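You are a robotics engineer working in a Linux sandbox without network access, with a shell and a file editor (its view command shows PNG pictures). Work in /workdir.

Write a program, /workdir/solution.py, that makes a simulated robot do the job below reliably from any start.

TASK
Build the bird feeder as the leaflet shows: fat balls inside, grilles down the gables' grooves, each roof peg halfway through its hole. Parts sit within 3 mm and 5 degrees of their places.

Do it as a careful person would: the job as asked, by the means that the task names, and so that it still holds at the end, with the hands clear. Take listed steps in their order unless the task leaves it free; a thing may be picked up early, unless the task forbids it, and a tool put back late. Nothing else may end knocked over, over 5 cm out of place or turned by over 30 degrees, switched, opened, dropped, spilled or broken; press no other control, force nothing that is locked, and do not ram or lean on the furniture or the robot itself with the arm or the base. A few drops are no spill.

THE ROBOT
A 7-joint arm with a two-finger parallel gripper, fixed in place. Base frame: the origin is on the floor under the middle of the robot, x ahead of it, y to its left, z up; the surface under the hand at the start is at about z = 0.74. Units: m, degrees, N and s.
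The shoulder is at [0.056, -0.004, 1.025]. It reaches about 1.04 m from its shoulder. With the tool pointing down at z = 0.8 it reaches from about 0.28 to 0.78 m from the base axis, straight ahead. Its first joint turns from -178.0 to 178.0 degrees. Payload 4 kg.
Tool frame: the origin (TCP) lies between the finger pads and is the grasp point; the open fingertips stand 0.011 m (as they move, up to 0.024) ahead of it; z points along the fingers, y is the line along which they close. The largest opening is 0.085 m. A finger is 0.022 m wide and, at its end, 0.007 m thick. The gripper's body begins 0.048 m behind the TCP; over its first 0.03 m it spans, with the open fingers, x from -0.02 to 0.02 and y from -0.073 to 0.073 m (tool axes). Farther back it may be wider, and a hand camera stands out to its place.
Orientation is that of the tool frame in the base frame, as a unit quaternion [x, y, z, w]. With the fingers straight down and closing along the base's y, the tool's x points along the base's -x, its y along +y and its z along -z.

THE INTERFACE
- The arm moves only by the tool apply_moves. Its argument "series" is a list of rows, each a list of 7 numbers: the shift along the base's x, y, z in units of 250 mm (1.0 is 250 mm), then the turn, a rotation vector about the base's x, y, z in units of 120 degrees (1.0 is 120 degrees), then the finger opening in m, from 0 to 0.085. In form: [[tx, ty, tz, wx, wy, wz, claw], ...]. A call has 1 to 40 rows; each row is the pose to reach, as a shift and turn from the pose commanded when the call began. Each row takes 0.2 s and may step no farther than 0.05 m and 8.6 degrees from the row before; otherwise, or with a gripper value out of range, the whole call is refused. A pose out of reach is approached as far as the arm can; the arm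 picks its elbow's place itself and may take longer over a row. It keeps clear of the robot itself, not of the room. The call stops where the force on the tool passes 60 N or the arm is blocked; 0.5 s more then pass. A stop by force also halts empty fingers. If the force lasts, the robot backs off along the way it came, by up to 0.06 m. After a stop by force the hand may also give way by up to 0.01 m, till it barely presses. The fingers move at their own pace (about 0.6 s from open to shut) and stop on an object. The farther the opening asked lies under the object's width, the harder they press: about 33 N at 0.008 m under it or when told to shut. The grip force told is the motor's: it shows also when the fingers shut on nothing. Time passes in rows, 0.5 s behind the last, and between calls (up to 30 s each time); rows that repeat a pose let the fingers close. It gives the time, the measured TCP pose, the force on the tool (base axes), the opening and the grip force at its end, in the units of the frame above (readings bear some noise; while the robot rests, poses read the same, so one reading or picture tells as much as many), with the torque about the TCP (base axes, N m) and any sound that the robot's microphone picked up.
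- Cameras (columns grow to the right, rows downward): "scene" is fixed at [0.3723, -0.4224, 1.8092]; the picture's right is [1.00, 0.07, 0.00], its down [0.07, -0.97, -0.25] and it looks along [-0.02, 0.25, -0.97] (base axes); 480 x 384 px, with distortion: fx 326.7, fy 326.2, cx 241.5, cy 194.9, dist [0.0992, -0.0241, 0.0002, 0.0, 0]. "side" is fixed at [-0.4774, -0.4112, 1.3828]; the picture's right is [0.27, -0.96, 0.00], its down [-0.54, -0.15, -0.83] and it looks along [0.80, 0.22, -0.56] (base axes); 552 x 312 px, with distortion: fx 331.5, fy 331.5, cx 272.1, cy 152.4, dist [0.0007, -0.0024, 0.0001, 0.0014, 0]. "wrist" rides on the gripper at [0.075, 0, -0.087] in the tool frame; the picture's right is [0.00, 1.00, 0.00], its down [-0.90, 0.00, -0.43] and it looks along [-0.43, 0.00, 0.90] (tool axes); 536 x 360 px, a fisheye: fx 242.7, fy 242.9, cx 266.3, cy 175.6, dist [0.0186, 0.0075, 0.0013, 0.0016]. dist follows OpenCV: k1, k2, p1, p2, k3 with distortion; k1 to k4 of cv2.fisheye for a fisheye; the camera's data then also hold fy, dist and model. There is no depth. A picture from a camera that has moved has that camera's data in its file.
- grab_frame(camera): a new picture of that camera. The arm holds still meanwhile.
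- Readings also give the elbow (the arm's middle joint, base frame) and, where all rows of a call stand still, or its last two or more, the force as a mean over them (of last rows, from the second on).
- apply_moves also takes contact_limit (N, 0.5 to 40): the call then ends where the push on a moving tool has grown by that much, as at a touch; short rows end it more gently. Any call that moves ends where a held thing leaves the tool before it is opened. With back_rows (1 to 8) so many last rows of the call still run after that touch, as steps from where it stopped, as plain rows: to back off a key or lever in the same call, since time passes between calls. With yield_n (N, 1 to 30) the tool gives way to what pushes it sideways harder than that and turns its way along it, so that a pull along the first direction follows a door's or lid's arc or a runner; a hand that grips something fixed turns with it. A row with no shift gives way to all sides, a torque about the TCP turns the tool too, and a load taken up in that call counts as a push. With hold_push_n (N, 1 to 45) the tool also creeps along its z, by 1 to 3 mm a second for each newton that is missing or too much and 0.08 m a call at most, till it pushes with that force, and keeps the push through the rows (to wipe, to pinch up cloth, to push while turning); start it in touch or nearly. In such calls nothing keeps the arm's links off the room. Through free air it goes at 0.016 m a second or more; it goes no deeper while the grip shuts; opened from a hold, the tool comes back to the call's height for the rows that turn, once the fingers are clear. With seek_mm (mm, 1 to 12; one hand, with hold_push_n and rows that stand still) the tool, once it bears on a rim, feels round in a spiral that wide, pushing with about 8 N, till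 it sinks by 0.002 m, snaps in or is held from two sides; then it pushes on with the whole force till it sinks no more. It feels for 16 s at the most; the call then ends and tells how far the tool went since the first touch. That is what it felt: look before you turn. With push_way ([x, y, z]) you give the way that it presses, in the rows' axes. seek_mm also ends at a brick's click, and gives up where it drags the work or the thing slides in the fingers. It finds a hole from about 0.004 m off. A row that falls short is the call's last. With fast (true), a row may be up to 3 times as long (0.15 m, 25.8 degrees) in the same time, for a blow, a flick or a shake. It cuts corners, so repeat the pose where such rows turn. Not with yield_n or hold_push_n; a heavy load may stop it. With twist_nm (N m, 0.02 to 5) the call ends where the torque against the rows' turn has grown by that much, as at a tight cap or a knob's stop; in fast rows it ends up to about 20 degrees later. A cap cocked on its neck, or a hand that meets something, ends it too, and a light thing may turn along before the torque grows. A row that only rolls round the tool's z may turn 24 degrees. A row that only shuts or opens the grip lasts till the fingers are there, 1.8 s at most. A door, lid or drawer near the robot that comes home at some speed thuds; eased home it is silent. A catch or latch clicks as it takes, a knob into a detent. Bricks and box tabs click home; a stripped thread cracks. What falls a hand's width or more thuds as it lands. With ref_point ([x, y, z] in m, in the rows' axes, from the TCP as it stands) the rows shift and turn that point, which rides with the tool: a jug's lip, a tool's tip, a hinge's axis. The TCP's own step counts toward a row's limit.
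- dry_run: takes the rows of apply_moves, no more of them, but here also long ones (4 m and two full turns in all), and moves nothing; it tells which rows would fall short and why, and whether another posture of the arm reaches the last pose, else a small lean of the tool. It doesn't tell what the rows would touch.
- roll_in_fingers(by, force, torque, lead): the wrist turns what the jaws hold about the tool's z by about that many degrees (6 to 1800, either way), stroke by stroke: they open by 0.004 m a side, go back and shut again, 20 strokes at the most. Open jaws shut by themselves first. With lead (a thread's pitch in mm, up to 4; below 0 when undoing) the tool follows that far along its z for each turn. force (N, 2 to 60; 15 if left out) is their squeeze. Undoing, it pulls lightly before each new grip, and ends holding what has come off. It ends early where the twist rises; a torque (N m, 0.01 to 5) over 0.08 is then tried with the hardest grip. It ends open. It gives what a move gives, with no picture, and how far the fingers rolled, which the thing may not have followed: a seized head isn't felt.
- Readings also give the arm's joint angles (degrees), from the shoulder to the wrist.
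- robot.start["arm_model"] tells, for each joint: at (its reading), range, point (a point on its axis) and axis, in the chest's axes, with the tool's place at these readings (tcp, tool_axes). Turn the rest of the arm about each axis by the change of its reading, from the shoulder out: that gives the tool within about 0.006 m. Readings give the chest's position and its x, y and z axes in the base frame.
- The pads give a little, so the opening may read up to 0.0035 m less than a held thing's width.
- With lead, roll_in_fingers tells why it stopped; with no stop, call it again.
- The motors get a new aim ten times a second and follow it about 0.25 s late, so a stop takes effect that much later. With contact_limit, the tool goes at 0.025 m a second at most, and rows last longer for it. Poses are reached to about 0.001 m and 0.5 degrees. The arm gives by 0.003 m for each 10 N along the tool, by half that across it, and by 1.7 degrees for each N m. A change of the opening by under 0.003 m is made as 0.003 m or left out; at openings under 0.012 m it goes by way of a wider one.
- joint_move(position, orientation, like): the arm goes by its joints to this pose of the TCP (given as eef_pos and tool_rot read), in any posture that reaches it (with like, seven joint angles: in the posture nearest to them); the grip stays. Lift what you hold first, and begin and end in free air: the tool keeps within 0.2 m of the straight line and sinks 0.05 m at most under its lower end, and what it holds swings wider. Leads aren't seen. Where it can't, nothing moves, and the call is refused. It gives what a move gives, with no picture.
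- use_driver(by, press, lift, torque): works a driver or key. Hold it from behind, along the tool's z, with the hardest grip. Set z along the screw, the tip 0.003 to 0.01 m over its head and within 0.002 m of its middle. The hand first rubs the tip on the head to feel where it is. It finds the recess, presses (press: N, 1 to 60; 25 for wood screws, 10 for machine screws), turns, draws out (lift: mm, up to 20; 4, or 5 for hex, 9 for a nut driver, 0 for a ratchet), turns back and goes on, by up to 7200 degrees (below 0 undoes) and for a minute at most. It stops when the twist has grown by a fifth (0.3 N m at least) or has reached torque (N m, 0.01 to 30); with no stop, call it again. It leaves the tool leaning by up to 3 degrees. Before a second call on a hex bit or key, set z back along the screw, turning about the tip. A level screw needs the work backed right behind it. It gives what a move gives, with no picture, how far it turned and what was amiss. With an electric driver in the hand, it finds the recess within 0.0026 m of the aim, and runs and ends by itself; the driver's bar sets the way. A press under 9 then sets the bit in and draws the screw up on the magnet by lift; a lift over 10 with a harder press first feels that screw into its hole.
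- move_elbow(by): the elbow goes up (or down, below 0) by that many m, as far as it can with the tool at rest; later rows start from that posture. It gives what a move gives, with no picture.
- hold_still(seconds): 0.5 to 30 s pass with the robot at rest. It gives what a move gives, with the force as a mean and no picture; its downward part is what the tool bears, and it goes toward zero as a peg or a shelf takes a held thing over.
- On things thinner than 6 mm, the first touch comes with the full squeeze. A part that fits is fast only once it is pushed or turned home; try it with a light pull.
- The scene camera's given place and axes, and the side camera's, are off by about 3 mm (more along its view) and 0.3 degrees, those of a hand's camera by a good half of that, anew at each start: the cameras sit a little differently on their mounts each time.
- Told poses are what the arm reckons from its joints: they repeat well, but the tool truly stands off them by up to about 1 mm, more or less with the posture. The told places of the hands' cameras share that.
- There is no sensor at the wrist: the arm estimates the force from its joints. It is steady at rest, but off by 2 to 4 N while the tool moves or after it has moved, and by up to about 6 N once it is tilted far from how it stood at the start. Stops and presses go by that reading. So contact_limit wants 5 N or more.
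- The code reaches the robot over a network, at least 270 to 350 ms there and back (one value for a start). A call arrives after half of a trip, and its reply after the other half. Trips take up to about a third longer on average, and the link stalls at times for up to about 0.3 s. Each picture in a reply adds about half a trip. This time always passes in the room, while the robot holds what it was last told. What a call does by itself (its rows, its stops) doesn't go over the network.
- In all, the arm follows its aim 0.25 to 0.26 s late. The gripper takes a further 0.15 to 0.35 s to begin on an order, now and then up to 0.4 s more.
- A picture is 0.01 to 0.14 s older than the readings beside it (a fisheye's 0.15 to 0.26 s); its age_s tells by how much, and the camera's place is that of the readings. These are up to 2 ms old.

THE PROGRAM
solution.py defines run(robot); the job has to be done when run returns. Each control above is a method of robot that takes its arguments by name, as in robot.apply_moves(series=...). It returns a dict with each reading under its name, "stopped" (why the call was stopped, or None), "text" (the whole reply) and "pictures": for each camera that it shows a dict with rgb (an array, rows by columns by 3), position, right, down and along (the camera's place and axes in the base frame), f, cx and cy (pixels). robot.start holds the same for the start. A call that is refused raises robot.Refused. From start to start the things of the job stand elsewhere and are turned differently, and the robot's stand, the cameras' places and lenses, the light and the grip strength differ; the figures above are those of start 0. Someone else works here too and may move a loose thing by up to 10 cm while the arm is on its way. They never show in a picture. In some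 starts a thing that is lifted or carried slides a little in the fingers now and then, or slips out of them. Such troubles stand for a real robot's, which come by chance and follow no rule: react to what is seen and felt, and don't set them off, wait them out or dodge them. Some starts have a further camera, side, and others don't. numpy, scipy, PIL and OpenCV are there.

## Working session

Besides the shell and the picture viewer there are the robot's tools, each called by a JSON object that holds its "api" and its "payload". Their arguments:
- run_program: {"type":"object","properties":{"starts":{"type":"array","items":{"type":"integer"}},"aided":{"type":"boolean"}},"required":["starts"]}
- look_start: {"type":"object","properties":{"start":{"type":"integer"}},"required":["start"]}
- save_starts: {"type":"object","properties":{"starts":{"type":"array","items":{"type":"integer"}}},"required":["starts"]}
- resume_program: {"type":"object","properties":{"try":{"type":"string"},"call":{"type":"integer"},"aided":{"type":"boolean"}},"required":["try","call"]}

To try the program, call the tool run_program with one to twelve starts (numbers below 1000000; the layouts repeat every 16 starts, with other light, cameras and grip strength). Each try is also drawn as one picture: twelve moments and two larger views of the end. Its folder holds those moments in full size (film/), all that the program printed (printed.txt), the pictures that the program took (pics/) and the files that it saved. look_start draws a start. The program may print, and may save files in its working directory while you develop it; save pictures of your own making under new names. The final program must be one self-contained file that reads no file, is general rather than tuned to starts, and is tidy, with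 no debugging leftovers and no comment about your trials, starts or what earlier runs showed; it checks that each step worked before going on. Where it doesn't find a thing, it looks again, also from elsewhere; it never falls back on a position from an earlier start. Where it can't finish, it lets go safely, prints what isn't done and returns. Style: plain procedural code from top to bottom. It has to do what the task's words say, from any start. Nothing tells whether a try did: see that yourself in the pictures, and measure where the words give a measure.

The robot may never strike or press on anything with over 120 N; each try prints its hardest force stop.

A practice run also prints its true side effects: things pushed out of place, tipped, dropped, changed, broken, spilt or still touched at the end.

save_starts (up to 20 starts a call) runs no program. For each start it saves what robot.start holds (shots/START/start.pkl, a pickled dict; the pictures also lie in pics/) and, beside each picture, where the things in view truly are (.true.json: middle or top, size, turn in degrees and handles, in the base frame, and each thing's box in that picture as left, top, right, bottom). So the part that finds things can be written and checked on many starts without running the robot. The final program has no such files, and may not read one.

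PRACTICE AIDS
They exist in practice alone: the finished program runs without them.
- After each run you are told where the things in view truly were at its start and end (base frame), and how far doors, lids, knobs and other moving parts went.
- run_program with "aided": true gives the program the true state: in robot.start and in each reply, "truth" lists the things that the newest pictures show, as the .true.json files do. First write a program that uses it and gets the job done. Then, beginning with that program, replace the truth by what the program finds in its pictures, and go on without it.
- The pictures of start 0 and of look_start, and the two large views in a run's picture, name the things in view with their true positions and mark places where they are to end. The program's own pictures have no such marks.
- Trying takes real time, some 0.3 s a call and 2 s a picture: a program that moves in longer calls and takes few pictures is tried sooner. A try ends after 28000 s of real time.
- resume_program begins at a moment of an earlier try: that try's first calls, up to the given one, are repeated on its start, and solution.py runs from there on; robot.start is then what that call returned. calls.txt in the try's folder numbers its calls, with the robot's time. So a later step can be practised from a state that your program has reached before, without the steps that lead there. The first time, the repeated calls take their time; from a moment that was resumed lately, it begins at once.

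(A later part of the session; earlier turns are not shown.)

```bash
cd /workdir && cat src/e_find.py src/g_run.py
```

```text
# ---------------------------------------------------------------- finding things

OVERVIEW = [((-60, -90, -10), 200, 180, 0), ((-280, -60, -10), 200, 180, 10), ((-270, -130, -10), 200, 270, -15),
            ((-250, -20, -10), 200, 300, -25), ((0, -170, -10), 170, 270, 0), ((300, -150, -10), 190, 270, 0),
            ((330, -60, -10), 190, 360, 0)]
FLOOR_VIEWS = [((60, 0, 0), 100, 360, 0), ((-40, 0, 0), 100, 360, 15), ((0, 0, 0), 90, 270, -25),
               ((-70, 0, 0), 90, 180, -5), ((50, 0, 0), 110, 180, 30)]
UNEXPLORED = [box(-400, -190, -260, 115, BOARD, 140), box(-400, 560, -260, 115, BOARD, 45)]
NARROW = (2.5, 1.7, 1.2, 0.9, 0.9)


def part_of(kind):
    return Record(kind=kind, pose=None, seat=None, home=None, looks=0, last_seen=None, tried=[])


def blockers(part):
    """The planes of all that may hide a part."""
    planes = [planes_of(points) for points in S.racks]
    for other in S.parts:
        pose = S.tool @ S.grip if other is S.held else other.pose
        if other is not part and pose is not None:
            planes += moved_planes(pose, other.kind.hull_planes)
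    return planes


def plainest(kind, T):
    """The same pose of a round part, without any turn about its own round axis."""
    if not kind.round_about:
        return T
    x, z = T[:3, 0] if kind.round_about == "x" else X, T[:3, 2] if kind.round_about == "z" else Z
    y = np.cross(z, x) / norm(np.cross(z, x))
    plain = T.copy()
    plain[:3, :3] = np.c_[x, y, np.cross(x, y)] if kind.round_about == "x" else np.c_[np.cross(y, z), y, z]
    return plain


def settled(kind, T):
    """The nearest pose in which a part rests level on one of its supports."""
    steepest = abs(T[2, :3]).argmax()
    T = nudge(T, np.r_[0, 0, 0, np.degrees(np.cross(T[:3, steepest] * np.sign(T[2, steepest]), Z))])
    return shift(z=min(np.subtract(kind.levels, apply(T, kind.shape.points)[:, 2].min()), key=abs)) @ T


def middle_of(part):
    return apply(part.pose, part.kind.shape.points.mean(axis=0))


def identify(kind, views):
    """Gives a pose to as many missing parts of a kind as the views show."""
    for part in [part for part in S.parts if part.kind is kind and part.pose is None]:
        others = [other for other in S.parts if other.pose is not None and other is not S.held]
        alike = [points for other in others if other.kind.colour == kind.colour and kind is not GABLE
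                 for points in placed(other.pose, other.kind.hulls)]
        taken = [p for other in others for p in moved_planes(other.pose, other.kind.hull_planes)]
        found = []
        for score, guess in likely_places(kind, views, alike):
            near = sorted([view for view in views if project(view, guess[None, :3, 3])[1][0]],
                          key=lambda view: norm(camera_of(view)[:3, 3] - guess[:3, 3]))[:4]
            pose, support = best_fit(kind, guess, near, blockers(part), kind.slack, tries=6, twins=kind.twins)
            points = apply(pose, kind.shape.points)
            core = 0.5 * (points + points.mean(axis=0))
            overlap = max([(depth_in(planes, core) > -4).mean() for planes in taken], default=0)
            note('   candidate', kind.name, p6(pose), round(score, 2), round(support, 2), round(overlap, 2))
            if support > 0.36 and overlap < 0.2 and points[:, 2].min() > TABLE - 8:
                found.append((support * np.sqrt(score), plainest(kind, pose)))
        if not found:
            return
        part.pose = max(found, key=lambda entry: entry[0])[1]
        note('found', kind.name, p6(part.pose), off(kind, part.pose))


def set_bench(T):
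    """Moves the bench frame to the level pose nearest to T."""
    level = shift(*T[:2, 3]) @ turn(z=bearing(T[:3, 0]))
    S.bench, S.aim, S.tool = S.bench @ level, inv(level) @ S.aim, inv(level) @ S.tool


def find_floor():
    """Takes the hand over the feeder's floor and puts the bench frame there."""
    views = [make_view(picture, S.width) for picture in S.robot.start["pictures"].values()]
    for attempt in range(4):
        set_bench(floor_guesses(views)[0] if attempt == 0 else inv(S.bench) @ shift(z=776) @ floor_guesses(views)[0])
        over = shift(0, -120, 250) @ facing(270)
        lifted = shift(z=max(0, 250 - S.aim[2, 3])) @ S.aim
        if posture(over) and not move(lifted, shift(*over[:3, 3] - lifted[:3, 3]) @ lifted):
            goal = S.bench @ over
            read(S.robot.joint_move(position=(goal[:3, 3] / 1000).tolist(), like=[float(q) for q in posture(over)],
                                    orientation=Rotation.from_matrix(goal[:3, :3]).as_quat().tolist()))
            S.aim = over
            view = look()
            S.white = board_white(view, np.eye(4))
            if S.white is not None:
                pose, support = fit(FLOOR, np.eye(4), [view], (15, 15, 4, 0.1, 0.1, 4),
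                                    widths=(12, 9, 7, 5, 3.5, 2.5, 1.7, 1.2, 0.9))
                note('floor', p6(pose), support)
                if support > 0.5:
                    set_bench(pose)
                    return view
        S.bench, S.aim = shift(z=776), inv(shift(z=776)) @ S.bench @ S.aim
        move(shift(y=(120, -240, 120, 0)[attempt], z=40) @ S.aim)
        views = [look(), look("scene")]
    raise Trouble("the feeder's floor wasn't found")


def survey():
    """Looks over the whole bench, learns how the wrist camera sits and finds the parts."""
    views = [find_floor()] + [look_at(*entry) for entry in OVERVIEW + FLOOR_VIEWS]
    S.floor.pose = S.floor_measured = calibrate(FLOOR, np.eye(4), views)
    note('calibrated', p6(S.floor.pose), p6(S.mount_error))
    S.racks = []
    for kind in (ROOF, GABLE, GRILLE, PERCH, BALL, PEG, SEED_CUP, NUT_CUP):
        identify(kind, views[:1 + len(OVERVIEW)])
        S.racks += [points for part in S.parts if part.kind is kind and part.pose is not None
                    for points in placed(part.pose, kind.rack)]


def search(kind, near=None):
    """Looks for missing parts of a kind: first round a place, if one is given, then over the whole bench."""
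    def missing():
        return sum(part.kind is kind and part.pose is None for part in S.parts)

    before = missing()
    rounds = [[((near[0], near[1], -10), 190, heading, 0) for heading in (180, 270, 360)]] if near is not None else []
    rounds += [OVERVIEW, [((x, y, -10), 190, heading, lean) for x, y, heading, lean in (
        (330, 20, 180, 0), (400, -150, 300, 0), (100, -180, 200, 0), (0, 60, 270, 0), (-150, -190, 340, 0),
        (-330, -180, 200, 0), (-340, 40, 270, -10), (-340, 40, 180, 0))]]
    for places in rounds:
        identify(kind, [look_at(*entry) for entry in places])
        if missing() < before:
            return
    raise Trouble(f"a {kind.name} wasn't found")


def locate(part, expected=None):
    """Measures a part from two sides. It counts as level, or as expected, unless it clearly isn't."""
    kind, others = part.kind, blockers(part)
    sides = np.add(kind.sides, ((0, 0), (20, 0), (-20, 8))[part.looks % 3])
    sides, part.looks = sorted(sides, key=lambda side: abs(side[0] - angles_of(S.aim)[0])), part.looks + 1
    distance = 60 + 0.4 * np.ptp(kind.shape.points, axis=0).max()
    views = [look_at(middle_of(part), distance, *side, blockers=others) for side in sides]
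    slack, twins = (kind.slack, kind.twins) if expected is None else (np.minimum(kind.slack, 2.5), ())
    pose = best_fit(kind, part.pose, views, others, slack, twins=twins)[0]
    pose, support = fit(kind, pose, views, np.add(slack, 0.02), pose, others, NARROW)
    expected = settled(kind, plainest(kind, pose)) if expected is None else expected
    plain, nearly = fit(kind, expected, views, (1.5, 1.5, 1, 0.05, 0.05, 1), None, others, NARROW)
    note('   loose', p6(pose), round(support, 2), 'plain', round(nearly, 2))
    if nearly > 0.88 * support:
        pose, support = plain, nearly
    latest = fit(kind, pose, views[-1:], (1, 1, 1, 0.3, 0.3, 0.3), None, others, NARROW)[1]
    note('located', kind.name, p6(pose), round(support, 2), round(latest, 2), off(kind, pose))
    if support < 0.38 or latest < 0.25:
        lose(part, part.pose)
    part.pose = grooves_forward(pose, views, others) if kind is GABLE else plainest(kind, pose)
    return views


def lose(part, near):
    part.pose, part.seat, part.last_seen = None, None, near[:3, 3]
    raise Trouble(f"the {part.kind.name} isn't where it was")


# ---------------------------------------------------------------- the job

LAST_VIEWS = [((-110, 0, 60), 150, 330, 10), ((0, -60, 40), 150, 270, 25), ((110, 0, 60), 150, 200, 10),
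              ((0, 60, 40), 170, 270, -25)]
PARKED = shift(0, -170, 270) @ facing(270)


def fitted_at(seat):
    return next((part for part in S.parts if part.seat is not None and np.allclose(part.seat, seat)), None)


def splay(views):
    """How much farther apart than their feet the gables' tops stand. A grille that has missed a groove splays them."""
    poses = [best_fit(GABLE, gable.pose, views, blockers(gable), (0.4, 0.4, 0.3, 0.1, 2, 0.3))[0] for gable in standing_gables()]
    note('   splay', round(norm((poses[0] - poses[1]) @ (0, 0, 110, 1)) - 176, 1), [off(GABLE, P) for P in poses])
    return norm((poses[0] - poses[1]) @ (0, 0, 110, 1)) - 176


def sits_right(part, views):
    """Whether a fitted part that was just measured is in its place on the floor."""
    measured = part.pose
    check_site(views)
    part.pose = measured
    distance, angle = misfit(part)
    note('FITTED', part.kind.name, round(distance, 1), round(angle, 1), true_seat(part.kind, part.pose))
    return distance < 2.7 and angle < 4.5 and not (part.kind is GRILLE and splay(views) > 3.5)


def next_loose(kind, seat):
    """The loose part of a kind that lies nearest to a seat."""
    loose = [part for part in S.parts if part.kind is kind and part.seat is None]
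    lost = [part for part in loose if part.pose is None and part.last_seen is not None]
    if lost or all(part.pose is None for part in loose):
        search(kind, lost[0].last_seen if lost else None)
    return min([part for part in loose if part.pose is not None], key=lambda part: norm((part.pose - seat)[:2, 3]))


def try_step(kind, seat):
    """Takes one step of the leaflet on from wherever it stands. Gives whether it is done."""
    part = fitted_at(seat) or next_loose(kind, seat)
    views = locate(part, None if part.seat is None else seat_pose(kind, seat))
    if part.seat is not None and sits_right(part, views):
        return True
    if part.seat is not None and part.looks == 1 and kind is not PEG:
        return False
    if part.seat is None or kind is not PEG:
        plan = plan_grasp(part, views, seat)
        if plan is None:
            stand_upright(part, views)
            return False
        note('plan', round(plan.cost, 1), angles_of(part.pose @ plan.spin @ plan.hold), plan.opening)
        take(part, plan)
        put(part, seat)
    if kind is PEG:
        push_peg(part)
    return False


def recover():
    """After a trouble: lifts the hand clear, and sets down what it still holds or notes what it has lost."""
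    part = S.held
    if part and not holding():
        S.held, part.pose, part.last_seen = None, None, S.tool[:3, 3]
        move(opening=part.kind.width + part.kind.gape, rest=2)
    move(shift(z=np.clip(190 - S.aim[2, 3], 0, 50)) @ S.aim, pace=8, contact_limit=12)
    if S.held:
        put_back(part)


def do_step(kind, seat):
    trouble = None
    for _ in range(10):
        try:
            if trouble:
                recover()
            trouble = None
            if try_step(kind, seat):
                return
        except (Trouble, S.robot.Refused) as error:
            trouble = error
            note('TROUBLE', trouble)
    raise Trouble(trouble or f"a {kind.name} doesn't sit right")


def doubtful_steps():
    """Looks over the finished feeder. Gives the steps whose outer parts don't seem to be in their places any more."""
    views = [look_at(*entry) for entry in LAST_VIEWS]
    check_site(views)
    doubtful = []
    for kind, seat in LEAFLET:
        if kind in (PERCH, SEED_CUP, NUT_CUP, PEG):
            part, expected = fitted_at(seat), seat_pose(kind, seat)
            pose, support = fit(kind, expected, views, (2, 2, 1, 0.3, 0.3, 1), None, blockers(part))
            note('LAST', kind.name, difference(expected, pose), round(support, 2), true_seat(kind, pose))
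            if support < 0.4 or norm((pose - expected)[:3, 3]) > 2.5:
                doubtful.append((kind, seat))
    return doubtful


def clear_away():
    """Sets down whatever the hand still holds and takes the hand well away from the feeder."""
    try:
        recover()
        travel(PARKED, opening=85)
    except (Trouble, S.robot.Refused):
        if S.held:
            advance(shift(z=-300) @ S.aim, -Z, 0, 4, 6)
            let_go(S.held.kind.width + S.held.kind.gape)
        move(shift(z=80) @ S.aim, pace=8, contact_limit=12)


def run(robot):
    S.robot, S.bench, S.mount_error = robot, shift(z=776), np.eye(4)
    S.floor, S.held, S.racks = part_of(FLOOR), None, UNEXPLORED
    S.parts = [S.floor] + [part_of(kind) for kind, _ in LEAFLET]
    read(robot.start)
    S.aim, S.opening = S.tool, 85.0
    steps = LEAFLET[:]
    try:
        survey()
        for last_round in (False, True):
            while steps:
                checkpoint(*steps[0])
                do_step(*steps[0])
                steps.pop(0)
            steps = [] if last_round else doubtful_steps()
        print("The feeder is built.")
    except (Trouble, robot.Refused) as error:
        print(f"Stopped: {error}. Not done:", ", ".join(kind.name for kind, _ in steps) or "the last check")
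    clear_away()
```

```bash
cd /workdir && cat src/f_handle.py; cat build.py mkresume.py tail_log.py lg.sh summ.py
```

```text
# ---------------------------------------------------------------- taking and fitting parts

FINGER_ROOM = np.array(list(product((-14, 0, 14), (-50, -40, 40, 50), (-25, -10, 5))))
PECKS = np.array([0.35 * np.sqrt(k) * np.array([np.cos(2.4 * k), np.sin(2.4 * k)]) for k in range(18)])


def standing_gables():
    gables = [part for part in S.parts if part.kind is GABLE and part.seat is not None]
    return sorted(gables, key=lambda gable: gable.seat[0, 3])


def seat_pose(kind, seat):
    """Where a seat is now: on the floor, between the gables or in one of them."""
    gables = standing_gables()
    if kind is PEG:
        gable = gables[int(seat[0, 3] > 0)]
        return gable.pose @ inv(gable.seat) @ seat
    if kind in (GRILLE, ROOF):
        height = 100 if kind is GRILLE else 142
        left, right = (apply(inv(S.floor.pose) @ gable.pose, height * Z) for gable in gables)
        return S.floor.pose @ shift(*(left + right) / 2 - height * Z) @ turn(z=bearing(right - left)) @ seat
    return S.floor.pose @ seat


def way_in(kind, seat):
    """For the last stretch: where the hand leaves the part, the way it goes there and where it waits before."""
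    pose = seat_pose(kind, seat)
    way = pose[:3, 0] if kind is PEG else -S.floor.pose[:3, 2]
    end = shift(*-kind.short * way) @ pose
    wait = -23 * way + 22 * Z if kind is PEG else (-0.35 * seat[0, 3] * (kind is BALL), 0, kind.entry + 24)
    return end, way, shift(*wait) @ end


def tilt_of(T):
    return np.degrees(np.arccos(np.clip(-T[2, 2], -1, 1)))


def best_spin(kind, pose, hold, opening, lifts, obstacles, extra=lambda T: 0):
    """Of the equal ways to lay a hold on a part, the handiest one that keeps clear: its cost and its spin."""
    solids, best = hand_solids(opening), (np.inf, None)
    tools = [pose @ spin @ hold for spin in kind.spins]
    options = [(0.35 * tilt_of(T) + 0.02 * abs(angles_of(T)[0] - 270), T, spin)
               for T, spin in zip(tools, kind.spins) if tilt_of(T) < 62 and posture(T)]
    for cost, T, spin in sorted(options, key=lambda option: option[0]):
        if cost > best[0]:
            break
        path = [T, T @ shift(z=-20), T @ shift(z=-45)] + [shift(*lift) @ T for lift in lifts]
        gap = clearance(T, solids, obstacles)
        if gap > 1 and all(posture(P) and posture(shift(y=8) @ P) for P in path):
            gap = min([gap] + [clearance(P, solids, obstacles) for P in path[1:]])
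            cost += 3 * max(0, 7 - gap) + extra(T)
            if gap > 1 and cost < best[0]:
                best = cost, spin
    return best


def best_landing(part, seat, hold, obstacles):
    """The cost and spin of the handiest way to seat a part with this hold."""
    kind = part.kind
    end, way, wait = way_in(kind, seat)
    lifts = [(wait - end)[:3, 3], -(kind.entry + 5) * way, -0.5 * kind.entry * way]
    return best_spin(kind, end, hold, kind.width + 7, lifts, obstacles)


def plan_grasp(part, views, seat=None, stand=None):
    """The handiest grasp that both takes a part and sets it on a seat, or stands it on the board, or None."""
    def risk(T):
        failed = sum(np.exp(-(norm(turn_between(T, tried)) / 25) ** 2) for tried in part.tried)
        return 30 * failed + (60 * clutter(views, apply(T, FINGER_ROOM)) if kind is BALL else 0)

    kind, obstacles, plans = part.kind, surroundings([part]), []
    for hold in kind.grasps:
        leave, last = (best_landing(part, seat, hold.tool, obstacles) if stand is None else
                       best_spin(kind, stand, hold.tool, kind.width + kind.gape, [40 * Z], obstacles))
        for gape in (kind.gape, kind.gape / 2) if last is not None else ():
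            take, spin = best_spin(kind, part.pose, hold.tool, kind.width + gape, [35 * Z], obstacles, risk)
            if spin is not None:
                plans.append(Record(cost=hold.cost + take + leave + 1.5 * (kind.gape - gape), hold=hold.tool,
                                    spin=spin, opening=kind.width + gape, last=last))
    return min(plans, key=lambda plan: plan.cost, default=None)


def holding():
    return abs(S.width - S.held.kind.width) < 5 and S.width > 1.2 and S.reply["finger_force"] > 3


def take(part, plan):
    """Grips a part as planned and lifts it clear."""
    kind, others = part.kind, blockers(part)
    part.tried.append(part.pose @ plan.spin @ plan.hold)
    travel(part.tried[-1] @ shift(z=-45), plan.opening)
    pose, support = fit(kind, part.pose, [look()], (0.7, 0.7, 0.5, 0.2, 0.2, 0.4), None, others, NARROW)
    note('last look', difference(part.pose, pose), round(support, 2), off(kind, pose))
    if support < 0.3:
        part.tried.pop()
        raise Trouble(f"the {kind.name} has moved")
    tool = pose @ plan.spin @ plan.hold
    if move(tool, pace=5, contact_limit=8) and norm((S.tool - tool)[:3, 3]) > 2.5:
        move(S.aim @ shift(z=-45), pace=10)
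        raise Trouble(f"the hand met something on its way to the {kind.name}")
    move(opening=kind.width - kind.squeeze)
    move(rest=1)
    S.held, S.hold, part.pose = part, plan.hold, pose @ plan.spin
    part.home = part.pose if part.seat is None else part.home
    S.grip = S.grip_taken = shift(*(inv(S.tool) @ tool)[:3, 3] * (1, 0, 1)) @ inv(plan.hold)
    note('gripped', round(S.width, 1), S.reply['finger_force'], difference(S.tool, tool))
    if not holding():
        let_go(plan.opening)
        raise Trouble(f"the fingers missed the {kind.name}")
    part.tried = []
    rise, part.seat = 35 + (kind.entry if part.seat is not None else 0), None
    stopped = move(shift(z=rise) @ S.aim, pace=6)
    if stopped:
        raise Trouble(stopped)


def let_go(opening):
    """Opens the fingers and draws them off the part."""
    move(opening=opening)
    move(rest=1)
    S.held = None
    move(S.aim @ shift(z=-20), S.aim @ shift(z=-45), pace=8)


def check_grip(view):
    """Measures how the held part sits in the fingers now. Gives whether it has slid or turned since the last look."""
    kind, tool, others = S.held.kind, tool_of(view), blockers(S.held)
    pose, support = fit(kind, tool @ S.grip_taken, [view], np.add(kind.play, 0.01), tool, others, NARROW)
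    slid, better = best_fit(kind, tool @ S.grip, [view], others, kind.sliding, tool, 14) if kind.sliding else (pose, 0)
    note('grip', difference(S.grip_taken, inv(tool) @ pose), round(support, 2), difference(S.grip_taken, inv(tool) @ slid), round(better, 2), off(kind, pose))
    if better > 1.15 * support + 0.03:
        pose, support, S.grip_taken = slid, better, inv(tool) @ slid
    if not holding() or (kind.sliding and support < 0.25):
        raise Trouble(f"the {kind.name} isn't in the fingers as it was")
    before, S.grip = S.grip, inv(tool) @ pose
    change = difference(before, S.grip)
    return norm(change[:3]) > 3 or norm(change[3:]) > 2.5


def swung(angle):
    """The grip of a grille that has swung by so much between the finger pads."""
    return shift(z=11) @ turn(y=angle) @ shift(z=-11) @ S.grip_taken


def swing_seen(view):
    """How far the grille has swung, told by where a gable's green begins beyond its lower corner."""
    angles = np.arange(-8, 12, 0.25)
    corners = np.array([apply(tool_of(view) @ swung(angle), (84, 0, -40)) for angle in angles])
    green = sample(colour_map(view, "green"), project(view, corners)[0][None])[0]
    note('   swing', angles[np.argmax(np.r_[green[:-1] > 0.5, True])], ''.join(str(int(9 * g)) for g in green[::2]))
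    return angles[np.argmax(np.r_[green[:-1] > 0.5, True])]


def measure_swing(level):
    """The camera sees a held grille only edge on, so its corner is shown against the top of a gable."""
    gable = max(standing_gables(), key=lambda gable: (inv(level) @ gable.pose)[0, 3])
    hover = shift(*apply(gable.pose, (-4, 0, 175)) - apply(level, (84, 0, -40))) @ level
    for _ in range(4):
        travel(hover @ inv(S.grip))
        angle = swing_seen(look())
        S.grip = S.grip_taken = swung(angle)
        note('   swung', difference(inv(GRILLE.grasps[0].tool), S.grip), off(GRILLE, S.tool @ S.grip))
        if not holding() or tilt_of(level @ inv(S.grip)) > 22:
            break
        if abs(angle) < 3.5:
            return
    raise Trouble("the grille isn't in the fingers as it was")


def floor_now(views):
    """The floor's pose as the views show it, or as it was if they show too little of it."""
    others = [planes - (0, 0, 0, 3) for planes in blockers(S.floor)]
    samples = sum(len(visible_edges(FLOOR, S.floor_measured, view, others)[0]) for view in views)
    if samples < 60:
        return S.floor.pose
    pose, support = fit(FLOOR, S.floor_measured, views, (0.8, 0.8, 0.3, 0.04, 0.04, 0.3), None, others, (3.5,) + NARROW)
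    note('site', difference(S.floor_measured, pose), round(support, 2), samples)
    if support > 0.4:
        return pose
    pose, better = best_fit(FLOOR, pose, views, others, (25, 25, 0.3, 0.04, 0.04, 6), tries=20)
    note('   site again', difference(S.floor_measured, pose), round(better, 2))
    if samples < 150 or better < max(0.5, 1.5 * support):
        return S.floor.pose
    S.floor_measured = pose
    return pose


def check_site(views):
    """Measures the floor and the standing gables afresh; what is fitted already goes along with the floor."""
    S.floor.pose = floor_now(views)
    for part in S.parts:
        if part.seat is not None:
            part.pose = S.floor.pose @ part.seat
    for gable in standing_gables():
        pose, support = fit(GABLE, gable.pose, views, (0.6, 0.6, 0.4, 0.05, 0.15, 0.4), gable.pose, blockers(gable), NARROW)
        note('   gable', difference(gable.pose, pose), round(support, 2))
        if support > 0.3:
            gable.pose = pose


def line_up(target, tip, way):
    """Brings the tool to a pose so closely that the tip, given in the tool's frame, is on its line."""
    stopped = move(target, pace=4, contact_limit=8)
    for _ in range(4):
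        miss, twist = apply(target, tip) - apply(S.tool, tip), turn_between(S.tool, target) @ way
        miss, twist = miss - (miss @ way) * way, twist * (abs(twist) > 0.2) * (S.held.kind in (PERCH, GRILLE, ROOF))
        if stopped or (norm(miss) < 0.35 and not twist):
            break
        stopped = move(nudge(S.aim, 0.7 * np.r_[miss, twist * way]))
    return stopped


def first_steps(kind, end, way, camera):
    """The poses by which a part gets its first hold. A long part dips one corner in, wiggles it outward into its
    place and is then levelled. A peg leans its gable over a little and circles till that drops onto it."""
    lead = kind.lead_in
    if kind is PEG:
        radii = np.sqrt(np.linspace(0, 1, 50)) * 1.7
        spiral = [(4, r * np.cos(15 * r), r * np.sin(15 * r)) for r in radii]
        return [end @ shift(depth - kind.entry, u, v) for depth, u, v in [(-2, 0, 0)] + spiral + [(4, 0, 0)]]
    if lead is None:
        return [shift(*-(kind.entry - depth) * way) @ end for depth in (-1.5, min(6, kind.entry - 1))]
    pivot = shift(*np.multiply(lead.corner, (np.sign(apply(inv(end), camera)[0]), 1, 1)))
    side = np.sign(pivot[0, 3])
    wiggles = [(out, lead.wiggle * (-1) ** k) for k, out in enumerate(np.linspace(-3.5, -1, 5)) if lead.wiggle]
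    places = [(-lead.margin, 0, -2, lead.tilt)]
    places += [(out, across, lead.depth, lead.tilt) for out, across in [(-lead.margin, 0)] + wiggles + [(lead.push, 0)]]
    places += [(lead.push, 0, lead.depth, 0), (0, 0, lead.depth, 0)]
    return [end @ shift(side * out, across, kind.entry - depth) @ pivot @ turn(y=side * tilt) @ inv(pivot)
            for out, across, depth, tilt in places]


def gable_gives_way(view, seat):
    """Whether a peg pushes its gable over instead of going into it."""
    gable = standing_gables()[int(seat[0, 3] > 0)]
    pose = best_fit(GABLE, gable.pose, [view], blockers(gable), (0.4, 0.4, 0.3, 0.1, 2, 0.3))[0]
    note('   gives', apply(inv(gable.pose) @ pose, 125 * Z) - 125 * Z, off(GABLE, pose))
    return apply(inv(gable.pose) @ pose, 125 * Z)[0] > 2.5


def advance(goal, way, beyond, pace, limit):
    """Goes along a way till the tool is so far beyond a goal, or meets something. Gives why it stopped short."""
    left = (goal - S.tool)[:3, 3] @ way + beyond
    return move(shift(*left * way) @ S.aim, pace=pace, contact_limit=limit) if left > 1 else None


def put(part, seat):
    """Carries the held part to its seat, feels it in and lets go."""
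    kind = part.kind
    spin = best_landing(part, seat, inv(S.grip), surroundings())[1]
    if spin is None:
        raise Trouble(f"the {kind.name} can't be fitted as it is held")
    shifted, allowed = True, 3
    for attempt, (u, v) in enumerate({"roof peg": 3 * PECKS[:10], "grille": PECKS[:7]}.get(kind.name, PECKS)):
        end, way, wait = way_in(kind, seat)
        if kind is GRILLE:
            measure_swing(end @ spin)
        if attempt == 0 or kind is GRILLE:
            travel(wait @ spin @ inv(S.grip))
            check_grip(look())
        if shifted or attempt % 5 == 0 or kind is GRILLE:
            move(shift(*-(kind.entry + 5) * way) @ end @ spin @ inv(S.grip), pace=5, contact_limit=8)
            view = look()
            check_grip(view)
            check_site([view])
            end, way, _ = way_in(kind, seat)
        end, hold = end @ (shift(0, u, v) if kind is PEG else shift(u, v)), spin @ inv(S.grip)
        steps = [pose @ hold for pose in first_steps(kind, end, way, (end @ hold @ MOUNT)[:3, 3])]
        tip = apply(inv(hold), kind.tip)
        stopped = line_up(steps[0], tip, way)
        note('   lined', apply(inv(end) @ S.tool, tip) - kind.tip, turn_between(steps[0], S.tool))
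        lag = shift(*(S.aim - steps[0])[:3, 3])
        stopped = stopped or move(*[lag @ step for step in steps[1:]], pace=1.5, contact_limit=8 if kind is PEG else 6)
        shifted = False
        if not stopped:
            view = look()
            shifted = swing_seen(view) > 3 if kind is GRILLE else check_grip(view)
            shifted = shifted or (kind is PEG and gable_gives_way(view, seat))
        if not (stopped or shifted):
            advance(end @ hold, way, -4, 3, 9) or advance(end @ hold, way, 8 if kind is PEG else 4, 1, 6)
        left = (end @ hold - S.tool)[:3, 3] @ way
        note('put', attempt, round(left, 2), apply(inv(end) @ S.tool, tip) - kind.tip, turn_between(end @ hold, S.tool), S.reply['ft_force'], bool(stopped), shifted)
        if not holding():
            raise Trouble(f"the {kind.name} left the fingers")
        allowed += 4 * (left < kind.entry - 4 and kind is not PEG)
        if left < min(allowed, max(3, kind.entry - 4), 15) and not shifted:
            if kind is PEG:
                move(shift(*min(0, left + 1) * way) @ S.aim, pace=2)
            part.pose, part.seat, part.looks = plainest(kind, S.tool @ S.grip), seat, 0
            let_go(kind.width + 7)
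            return
        move(shift(*-(kind.entry + 4 - left) * way) @ S.aim, pace=4)
    raise Trouble(f"the {kind.name} doesn't go in")


def put_back(part):
    """Sets the held part down where it lay before. A grille that has swung levels itself on the board."""
    hold = S.hold if part.kind is GRILLE else inv(S.grip)
    spin = best_spin(part.kind, part.home, hold, part.kind.width + 7, [34 * Z], surroundings(),
                     lambda T: 0.2 * norm(turn_between(T, S.aim)))[1]
    part.pose = part.home if spin is None else part.home @ spin
    home = part.pose @ hold
    above = risen(shift(z=34) @ home, surroundings())
    travel(above)
    for u, v in 2 * PECKS[:14]:
        move(shift(u, v) @ above, pace=6)
        advance(home, -Z, 2, 2, 7)
        if part.kind not in (GABLE, GRILLE) or (S.tool - home)[2, 3] < 8:
            break
    let_go(part.kind.width + part.kind.gape)


def stand_upright(part, views):
    """Moves a part that lies awkwardly to a free place on the board, from where it can be taken better."""
    kind, obstacles = part.kind, surroundings([part])
    places = [shift(x, y, BOARD - kind.shape.points[:, 2].min()) for x in range(-260, 130, 30) for y in (-195, -160, -125)]
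    room = obstacle_set(placed(shift(z=30), S.racks) + placed(S.floor.pose @ shift(z=30), FLOOR.hulls) + [
        points for other in S.parts if other is not part and other.pose is not None
        for points in placed(other.pose, other.kind.hulls)])
    places = [T for T in places if clearance(shift(z=25) @ T, kind.hulls, room) > 12]
    for stand in sorted(places, key=lambda T: abs(T[0, 3] + 90))[:6] if kind not in (GABLE, GRILLE) else ():
        plan = plan_grasp(part, views, stand=stand)
        if plan is not None:
            note('stand', p6(stand), round(plan.cost, 1), angles_of(part.pose @ plan.spin @ plan.hold), angles_of(stand @ plan.last @ plan.hold))
            take(part, plan)
            travel(shift(z=40) @ stand @ plan.last @ inv(S.grip))
            check_grip(look())
            part.home = stand @ plan.last
            return put_back(part)
    raise Trouble(f"there is no way to grip the {kind.name}")


def misfit(part):
    """How far a part is off its seat, in mm and degrees."""
    seat = seat_pose(PEG, part.seat) if part.kind is PEG else S.floor.pose @ part.seat
    twins = [np.eye(4)] + [turn(z=180)] * (part.kind is not GABLE)
    angle = min(norm(turn_between(plainest(part.kind, seat @ twin), part.pose)) for twin in twins)
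    return norm((seat - part.pose)[:3, 3]), angle


def push_peg(part):
    """Pushes a started peg on with the shut fingers until it is halfway through its hole."""
    end = seat_pose(PEG, part.seat)
    tools = [end @ shift(-28 - 11, 0, fingertip(0) - 5) @ facing(heading) for heading in (0, 180)]
    tool = min([T for T in tools if posture(T)], key=lambda T: norm(turn_between(T, S.aim)))
    way = end[:3, 0]
    start = shift(*-28 * way) @ tool
    travel(shift(z=40) @ start, opening=0)
    move(rest=2)
    stopped = move(start, pace=5, contact_limit=8) or move(tool, pace=1.5, contact_limit=9, rest=2)
    note('pushed', difference(S.tool, tool), S.reply['ft_force'], bool(stopped))
    part.pose = plainest(PEG, shift(*(S.tool - tool)[:3, 3] @ way * way) @ end)
    move(shift(*-8 * way) @ S.aim, shift(*45 * Z - 8 * way) @ S.aim, pace=8)
import sys,glob
s=''.join(open(f).read() for f in sorted(glob.glob('/workdir/src/*.py')))
for t in sys.argv[1:]: s+=open(f'/workdir/tail_{t}.py').read()
open('/workdir/solution.py','w').write(s); compile(s,'s','exec'); print(len(s.splitlines()),'lines')
"""mkresume.py RUN STEP: writes tail_resume.py, which restores the state before leaflet step STEP"""
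import sys,pickle,base64,glob
d=sorted(glob.glob(f'runs/{sys.argv[1]}'))[-1];E=[]
with open(d+'/check.pkl','rb') as f:
    while True:
        try: E.append(pickle.load(f))
        except EOFError: break
e=[x for x in E if sum(p[2] is not None for p in x['parts'])==int(sys.argv[2])][0]
open('tail_resume.py','w').write(f'''
import base64, sys
def survey():
    e = pickle.loads(base64.b64decode({base64.b64encode(pickle.dumps(e))!r}))
    S.bench, S.mount_error, S.white, S.racks, S.opening = e['bench'], e['mount_error'], e['white'], e['racks'], e['opening']
    for p, (_, P, s) in zip(S.parts, e['parts']): p.pose, p.seat = P, s
    S.floor_measured = e.get('floor_measured', S.floor.pose)
    read(S.robot.hold_still(seconds=0.5)); S.aim = e['aim']; LOG.n = e['call'] + 1
    for p, h in zip(S.parts, e.get('homes') or [None] * 15): p.home = h
    sys._getframe(1).f_locals['steps'][:] = LEAFLET[{sys.argv[3] if len(sys.argv)>3 else sys.argv[2]}:{sys.argv[4] if len(sys.argv)>4 else 14}]
    if {len(sys.argv)>4}: globals()['doubtful_steps'] = list
''')
print(d,'call',e['call'])


# ---- development logging
import pickle, time, traceback, os
np.set_printoptions(suppress=True, linewidth=220, precision=2)
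def p6(T): return np.r_[T[:3, 3], Rotation.from_matrix(T[:3, :3]).as_rotvec(degrees=True)].round(2)
LOG = Record(n=0, last=None, t0=time.time(), pics=0, clock=0)
KINDS = {k.name: k for k in (FLOOR, GABLE, BALL, PERCH, PEG, SEED_CUP, NUT_CUP, GRILLE, ROOF)}
TRUE = {'floor': ('feeder floor', 0), 'gable': ('green gable', -62.5), 'fat ball': ('fat ball', 0), 'perch': ('long perch', 0), 'roof peg': ('short roof peg', 0),
        'sunflower seed cup': ('sunflower seed cup', 0), 'peanut cup': ('peanut cup', 0), 'grille': ('wire grille', 0), 'roof': ('red feeder roof', 10)}
def note(*a):
    with open('log.txt', 'a') as f: f.write(f'[{LOG.n}/{LOG.pics}] ' + ' '.join(str(x) for x in a).replace('  ', ' ').replace('  ', ' ').replace('[ ', '[').replace(' ]', ']') + '\n')
def true_of(kind, T):
    name, dz = TRUE[kind.name]
    c = [(inv(S.bench) @ shift(*np.array(t['centre']) * 1000) @ turn(z=t['yaw']) @ shift(z=dz), t.get('tilt', 0)) for t in LOG.last or [] if t['name'] == name]
    return min(c, key=lambda P: norm((P[0] - T)[:3, 3])) if c else (None, None)
def off(kind, T):
    P, t = true_of(kind, T)
    return '' if P is None else f'vs truth {(T - P)[:3, 3].round(1)} yaw {wrap(bearing(T[:3, 0]) - bearing(P[:3, 0])):.0f} tilt {t}'
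def true_seat(kind, T):
    P, t = true_of(kind, T); F, _ = true_of(FLOOR, np.eye(4))
    return '' if P is None else f'TRUE {P[:3, 3].round(1)} yaw {bearing(P[:3, 0]):.0f} tilt {t} floor {None if F is None else F[:3, 3].round(1)}'
def dump(name='log.pkl', **k):
    with open(name, 'ab') as f: pickle.dump(k, f)
def state():
    return dict(bench=S.bench, mount_error=S.mount_error, white=getattr(S, 'white', None), grip=getattr(S, 'grip', None), aim=S.aim, tool=S.tool, opening=S.opening, width=S.width,
                held=next((i for i, p in enumerate(S.parts) if p is S.held), None), parts=[(p.kind.name, p.pose, p.seat) for p in S.parts], homes=[p.home for p in S.parts], racks=S.racks, floor_measured=getattr(S, 'floor_measured', None))
def checkpoint(kind, seat):
    note('=====', kind.name, seat[:3, 3], 'call', LOG.n, 'real', round(time.time() - LOG.t0), 'cpu', round(time.process_time()), 'clock', LOG.clock)
    dump('check.pkl', call=LOG.n, **state())
class Spy:
    def __init__(self, robot): self.robot = robot; self.start = robot.start; self.Refused = robot.Refused
    def __getattr__(self, name):
        def call(**k):
            r = getattr(self.robot, name)(**k); LOG.n += 1; LOG.clock = r.get('clock', LOG.clock)
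            if name == 'grab_frame':
                pic = dict(r['pictures'][k['camera']]); pic['rgb'] = cv2.imencode('.png', pic['rgb'])[1]
                LOG.last = r.get('truth'); LOG.pics += 1
                dump(call=LOG.n, pic=pic, truth=r.get('truth'), **state())
            else:
                extra = [l for l in r['text'].split('\n') if 'sound' in l.lower() or 'heard' in l.lower()]
                if extra or (r.get('stopped') and 'as much as was asked' not in r['stopped']): note('   !!', r.get('stopped'), extra and extra[0][:200], r['ft_force'])
                elif r.get('stopped'): note('   stop', r['stopped'][:22], 'of', len(k['series']), 'limit', k.get('contact_limit'), r['ft_force'], r['ft_torque'])
            return r
        return call
real_run = run
def run(robot):
    try: real_run(Spy(robot))
    except Exception:
        note(traceback.format_exc()); print(traceback.format_exc()[-80:])
    note('END real', round(time.time() - LOG.t0), 'cpu', round(time.process_time()), 'clock', LOG.clock)
#!/bin/bash
# lg.sh RUN [extra patterns to drop]
grep -v "candidate\| found\| site\|\]  gable \[\|lined\|loose\|last look\|gripped\|^eef\|^tool\|^ft_\|^wid\|\]  stop ${2:+\\|$2}" $(ls -d /workdir/runs/$1 | tail -1)/log.txt | sed 's/\] vs truth/] vt/; s/ yaw [-0-9]* tilt/ t/g' | cut -c1-150
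import sys,glob,re,collections
for d in sorted(glob.glob(f'/workdir/runs/{sys.argv[1]}')):
    L=open(d+'/log.txt').read().split('\n');out=[];tr=collections.OrderedDict()
    for l in L:
        if '=====' in l: out.append([l.split('===== ')[1].split(' [')[0].split()[-1][:2],0,''])
        elif '] put ' in l and out: out[-1][1]+=1
        elif 'TROUBLE' in l or '!!' in l:
            k=(len(out),re.sub(r'\[.*?\]','',l.split('] ',1)[1])[:70]);tr.setdefault(k,[l.split(' ')[0],0]);tr[k][1]+=1
    print(d.split('/')[-1],'L%d'%(int(d.split('start')[-1])%16),' '.join(f'{a}{b}' for a,b,c in out),[l for l in L if 'END' in l][-1].split('END')[-1] if any('END' in l for l in L) else '')
    for (n,k),(w,c) in tr.items(): print('     ',n,w,k.replace('TROUBLE ',''),'x%d'%c)
```

```bash
cd /workdir && cat dev.py; cat tail_exp2.py; cat runs/020*/printed.txt | head -40; ./lg.sh '017_start213' | tail -20
```

```text
import sys,pickle,glob,time,json,os
for f in sorted(glob.glob('/workdir/src/*.py'))+['/workdir/tail_log.py']: exec(compile(open(f).read(),f,'exec'))
def note(*a): print(*a)
def overlay(view,items,scale=2,crop=None,hand=False,gain=None,at=None):
    g=gain or 150/S.white.mean()
    im=cv2.resize(np.clip(view.lens['rgb'][...,::-1]*float(g),0,255).astype(np.uint8),None,fx=scale,fy=scale,interpolation=cv2.INTER_CUBIC)
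    P=lambda u:tuple(np.round((u*scale+(scale-1)/2)*8).astype(int))
    allp=[]
    for it in items:
        kind,T=it[:2];others=it[2] if len(it)>2 else []
        e,o=visible_edges(kind,T,view,others)
        if not len(e): continue
        pts,gain_,off,tr=match_edges(kind,T,view,e,o,1.0);uv=project(view,pts)[0];allp.append(uv)
        for u,w in zip(uv,tr): cv2.circle(im,P(u),9,(0,255,255) if w>.4 else (255,0,255),-1,cv2.LINE_AA,3)
    if hand:
        for s in finger_solids(view.opening)+PALM[:1]:
            e=shape([s]).edges;uv,ok=project(view,apply(tool_of(view),e[:,:3]))
            for u in uv[ok]: cv2.circle(im,P(u),8,(255,255,0),-1,cv2.LINE_AA,3)
    if crop:
        c=(np.vstack(allp).min(0)+np.vstack(allp).max(0))/2*scale if allp else np.array(im.shape[1::-1])/2
        if at is not None: c=project(view,np.array([at],float))[0][0]*scale
        im=cv2.getRectSubPix(im,crop,tuple(map(float,c.round())))
    return im
def sheet(ims,cols,name='/workdir/v/o.png'):
    ims=list(ims)
    while len(ims)%cols: ims.append(ims[0]*0)
    cv2.imwrite(name,np.vstack([np.hstack(ims[k:k+cols]) for k in range(0,len(ims),cols)]))
def label(im,t): cv2.putText(im,t,(4,16),0,0.5,(0,0,0),3);cv2.putText(im,t,(4,16),0,0.5,(255,255,255),1);return im
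def load(run,name='log.pkl'):
    d=sorted(glob.glob(f'/workdir/runs/{run}'))[-1];out=[]
    with open(d+'/'+name,'rb') as f:
        while True:
            try: e=pickle.load(f)
            except EOFError: break
            if 'pic' in e:
                p=dict(e['pic']);p['rgb']=cv2.imdecode(p['rgb'],1);e['view']=make_view(p,e.get('width',e['opening']))
            out.append(e)
    return out
def use(e):
    S.bench,S.mount_error,S.white=e['bench'],e['mount_error'],e['white'];LOG.last=e.get('truth')
    if 'aim' in e:
        S.parts=[part_of(KINDS[n]) for n,_,_ in e['parts']]
        for p,(_,P,s) in zip(S.parts,e['parts']): p.pose,p.seat=P,s
        S.floor=S.parts[0];S.held=None if e['held'] is None else S.parts[e['held']]
        S.racks,S.grip,S.aim,S.tool,S.opening,S.width=e['racks'],e['grip'],e['aim'],e['tool'],e['opening'],e['width']
def show(e,scale=1,only=None,**k):
    use(e)
    items=[(p.kind,S.tool@S.grip if p is S.held else p.pose,blockers(p)) for p in S.parts if p.pose is not None and (only is None or p.kind in only)]
    return overlay(e['view'],items,scale,**k)
def local_truth(T):
    out=[]
    for t in T or []:
        P=inv(S.bench)@shift(*np.array(t['centre'])*1000)@turn(z=t['yaw']);out.append((t['name'],P,t.get('tilt',0)))
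    return out

def run(robot):
    S.robot, S.bench, S.held, S.opening = robot, shift(435, 75, 776) @ turn(z=-90), None, 26
    read(robot.start); S.aim = S.tool
    for heading in (180, 360):
        move(shift(80, -60, 200) @ facing(270)); move(shift(80, -60, 200) @ facing(heading))
        out = []
        for y, lean, roll in ((-141, 0, 0), (-150, 0, 0), (-160, 0, 0), (-170, 0, 0), (-186, 0, 0), (-141, 0, -4), (-141, 0, -8), (-186, 12, 0), (-186, -12, 0),(-186, 0, 8)):
            roll = roll if heading == 180 else -roll
            chain = [shift(80, y, z) @ facing(heading, lean, roll) for z in (200, 100, 45, 8)]
            rows = [(difference(S.bench @ S.aim, S.bench @ T) / (250, 250, 250, 120, 120, 120)).tolist() + [0.026] for T in chain]
            r = robot.dry_run(series=rows); B = S.bench @ chain[-1]
            print(heading, y, lean, roll, round(norm(B[:3, 3] - WRIST * B[:3, 2] - SHOULDER)), r['text'][:130].replace('\n', ' '))
180 -141 0 0 244 every row is in reach
180 -150 0 0 235 every row is in reach
180 -160 0 0 226 would fall short: row 4 (row 4: joint 4, 7 at its end (1 is at the shoulder); short by 0.022 m and 0.0 degrees; no clear posture r
180 -170 0 0 216 would fall short: row 3, 4 (row 3: joint 4, 7 at its end (1 is at the shoulder); short by 0.008 m and 0.0 degrees; no clear postur
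180 -186 0 0 201 would fall short: row 3, 4 (row 3: joint 4 at its end (1 is at the shoulder); short by 0.036 m and 0.0 degrees; no clear posture r
180 -141 0 -4 223 would fall short: row 4 (row 4: joint 4, 7 at its end (1 is at the shoulder); short by 0.025 m and 0.0 degrees; no clear posture r
180 -141 0 -8 202 would fall short: row 3, 4 (row 3: joint 4 at its end (1 is at the shoulder); short by 0.036 m and 0.0 degrees; no clear posture r
180 -186 12 0 211 would fall short: row 3, 4 (row 3: joint 4, 7 at its end (1 is at the shoulder); short by 0.025 m and 0.0 degrees; no clear postur
180 -186 -12 0 207 would fall short: row 3, 4 (row 3: joint 4 at its end (1 is at the shoulder); short by 0.027 m and 0.0 degrees; no clear posture r
180 -186 0 8 241 every row is in reach
360 -141 0 0 244 would fall short: row 1, 2, 3, 4 (row 1: joint 6, 7 at its end (1 is at the shoulder); short by 0.116 m and 157.0 degrees; another
360 -150 0 0 235 would fall short: row 1, 2, 3, 4 (row 1: joint 6, 7 at its end (1 is at the shoulder); short by 0.117 m and 157.0 degrees; another
360 -160 0 0 226 would fall short: row 1, 2, 3, 4 (row 1: joint 6, 7 at its end (1 is at the shoulder); short by 0.118 m and 157.0 degrees; no clea
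360 -170 0 0 216 would fall short: row 1, 2, 3, 4 (row 1: joint 6, 7 at its end (1 is at the shoulder); short by 0.121 m and 157.0 degrees; no clea
360 -186 0 0 201 would fall short: row 1, 2, 3, 4 (row 1: joint 6, 7 at its end (1 is at the shoulder); short by 0.126 m and 157.0 degrees; no clea
360 -141 0 4 223 would fall short: row 1, 2, 3, 4 (row 1: joint 6, 7 at its end (1 is at the shoulder); short by 0.116 m and 157.0 degrees; no clea
360 -141 0 8 202 would fall short: row 1, 2, 3, 4 (row 1: joint 6, 7 at its end (1 is at the shoulder); short by 0.116 m and 157.0 degrees; no clea
360 -186 12 0 207 would fall short: row 1, 2, 3, 4 (row 1: joint 6, 7 at its end (1 is at the shoulder); short by 0.126 m and 157.0 degrees; no clea
360 -186 -12 0 211 would fall short: row 1, 2, 3, 4 (row 1: joint 6, 7 at its end (1 is at the shoulder); short by 0.126 m and 157.0 degrees; no clea
360 -186 0 -8 241 would fall short: row 1, 2, 3, 4 (row 1: joint 6, 7 at its end (1 is at the shoulder); short by 0.126 m and 157.0 degrees; another
[502/124] TROUBLE there is no way to grip the roof peg
[507/126] located roof peg [79.01 -141.27 -10.27 0.  -0.01 0.27] 0.72 0.7 vs truth [-0.8 -0.4 -1.3] t 0
[507/126] TROUBLE there is no way to grip the roof peg
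[512/128] located roof peg [79.31 -141.09 -10.13 0.  -0.  0.42] 0.71 0.79 vs truth [-0.5 -0.2 -1.1] t 0
[512/128] TROUBLE there is no way to grip the roof peg
[517/130] located roof peg [79.19 -141.36 -10.19 0.  -0.  0.32] 0.73 0.7 vs truth [-0.6 -0.5 -1.2] t 0
[517/130] TROUBLE there is no way to grip the roof peg
[522/132] located roof peg [79.55 -141.27 -10.06 0.  -0.  0.34] 0.7 0.76 vs truth [-0.2 -0.4 -1.1] t 0
[522/132] TROUBLE there is no way to grip the roof peg
[527/134] located roof peg [79.37 -141.41 -10.34 0.  -0.  0.26] 0.72 0.67 vs truth [-0.4 -0.5 -1.3] t 0
[527/134] TROUBLE there is no way to grip the roof peg
[532/136] located roof peg [79.32 -141.34 -10.15 -0.  -0.  0.13] 0.72 0.76 vs truth [-0.5 -0.4 -1.2] t 0
[532/136] TROUBLE there is no way to grip the roof peg
[537/138] located roof peg [79.09 -141.16 -10.25 -0.  -0.01 0.38] 0.71 0.67 vs truth [-0.7 -0.3 -1.2] t 0
[537/138] TROUBLE there is no way to grip the roof peg
[542/140] located roof peg [79.19 -141.22 -10.67 0.  -0.  0.23] 0.73 0.77 vs truth [-0.6 -0.3 -1.7] t 0
[542/140] TROUBLE there is no way to grip the roof peg
[547/142] located roof peg [79.12 -141.11 -10.07 -0.  -0.01 0.3] 0.72 0.69 vs truth [-0.7 -0.2 -1.1] t 0
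[547/142] TROUBLE there is no way to grip the roof peg
[549/142] END real 1391 cpu 94 clock 1102.3
```

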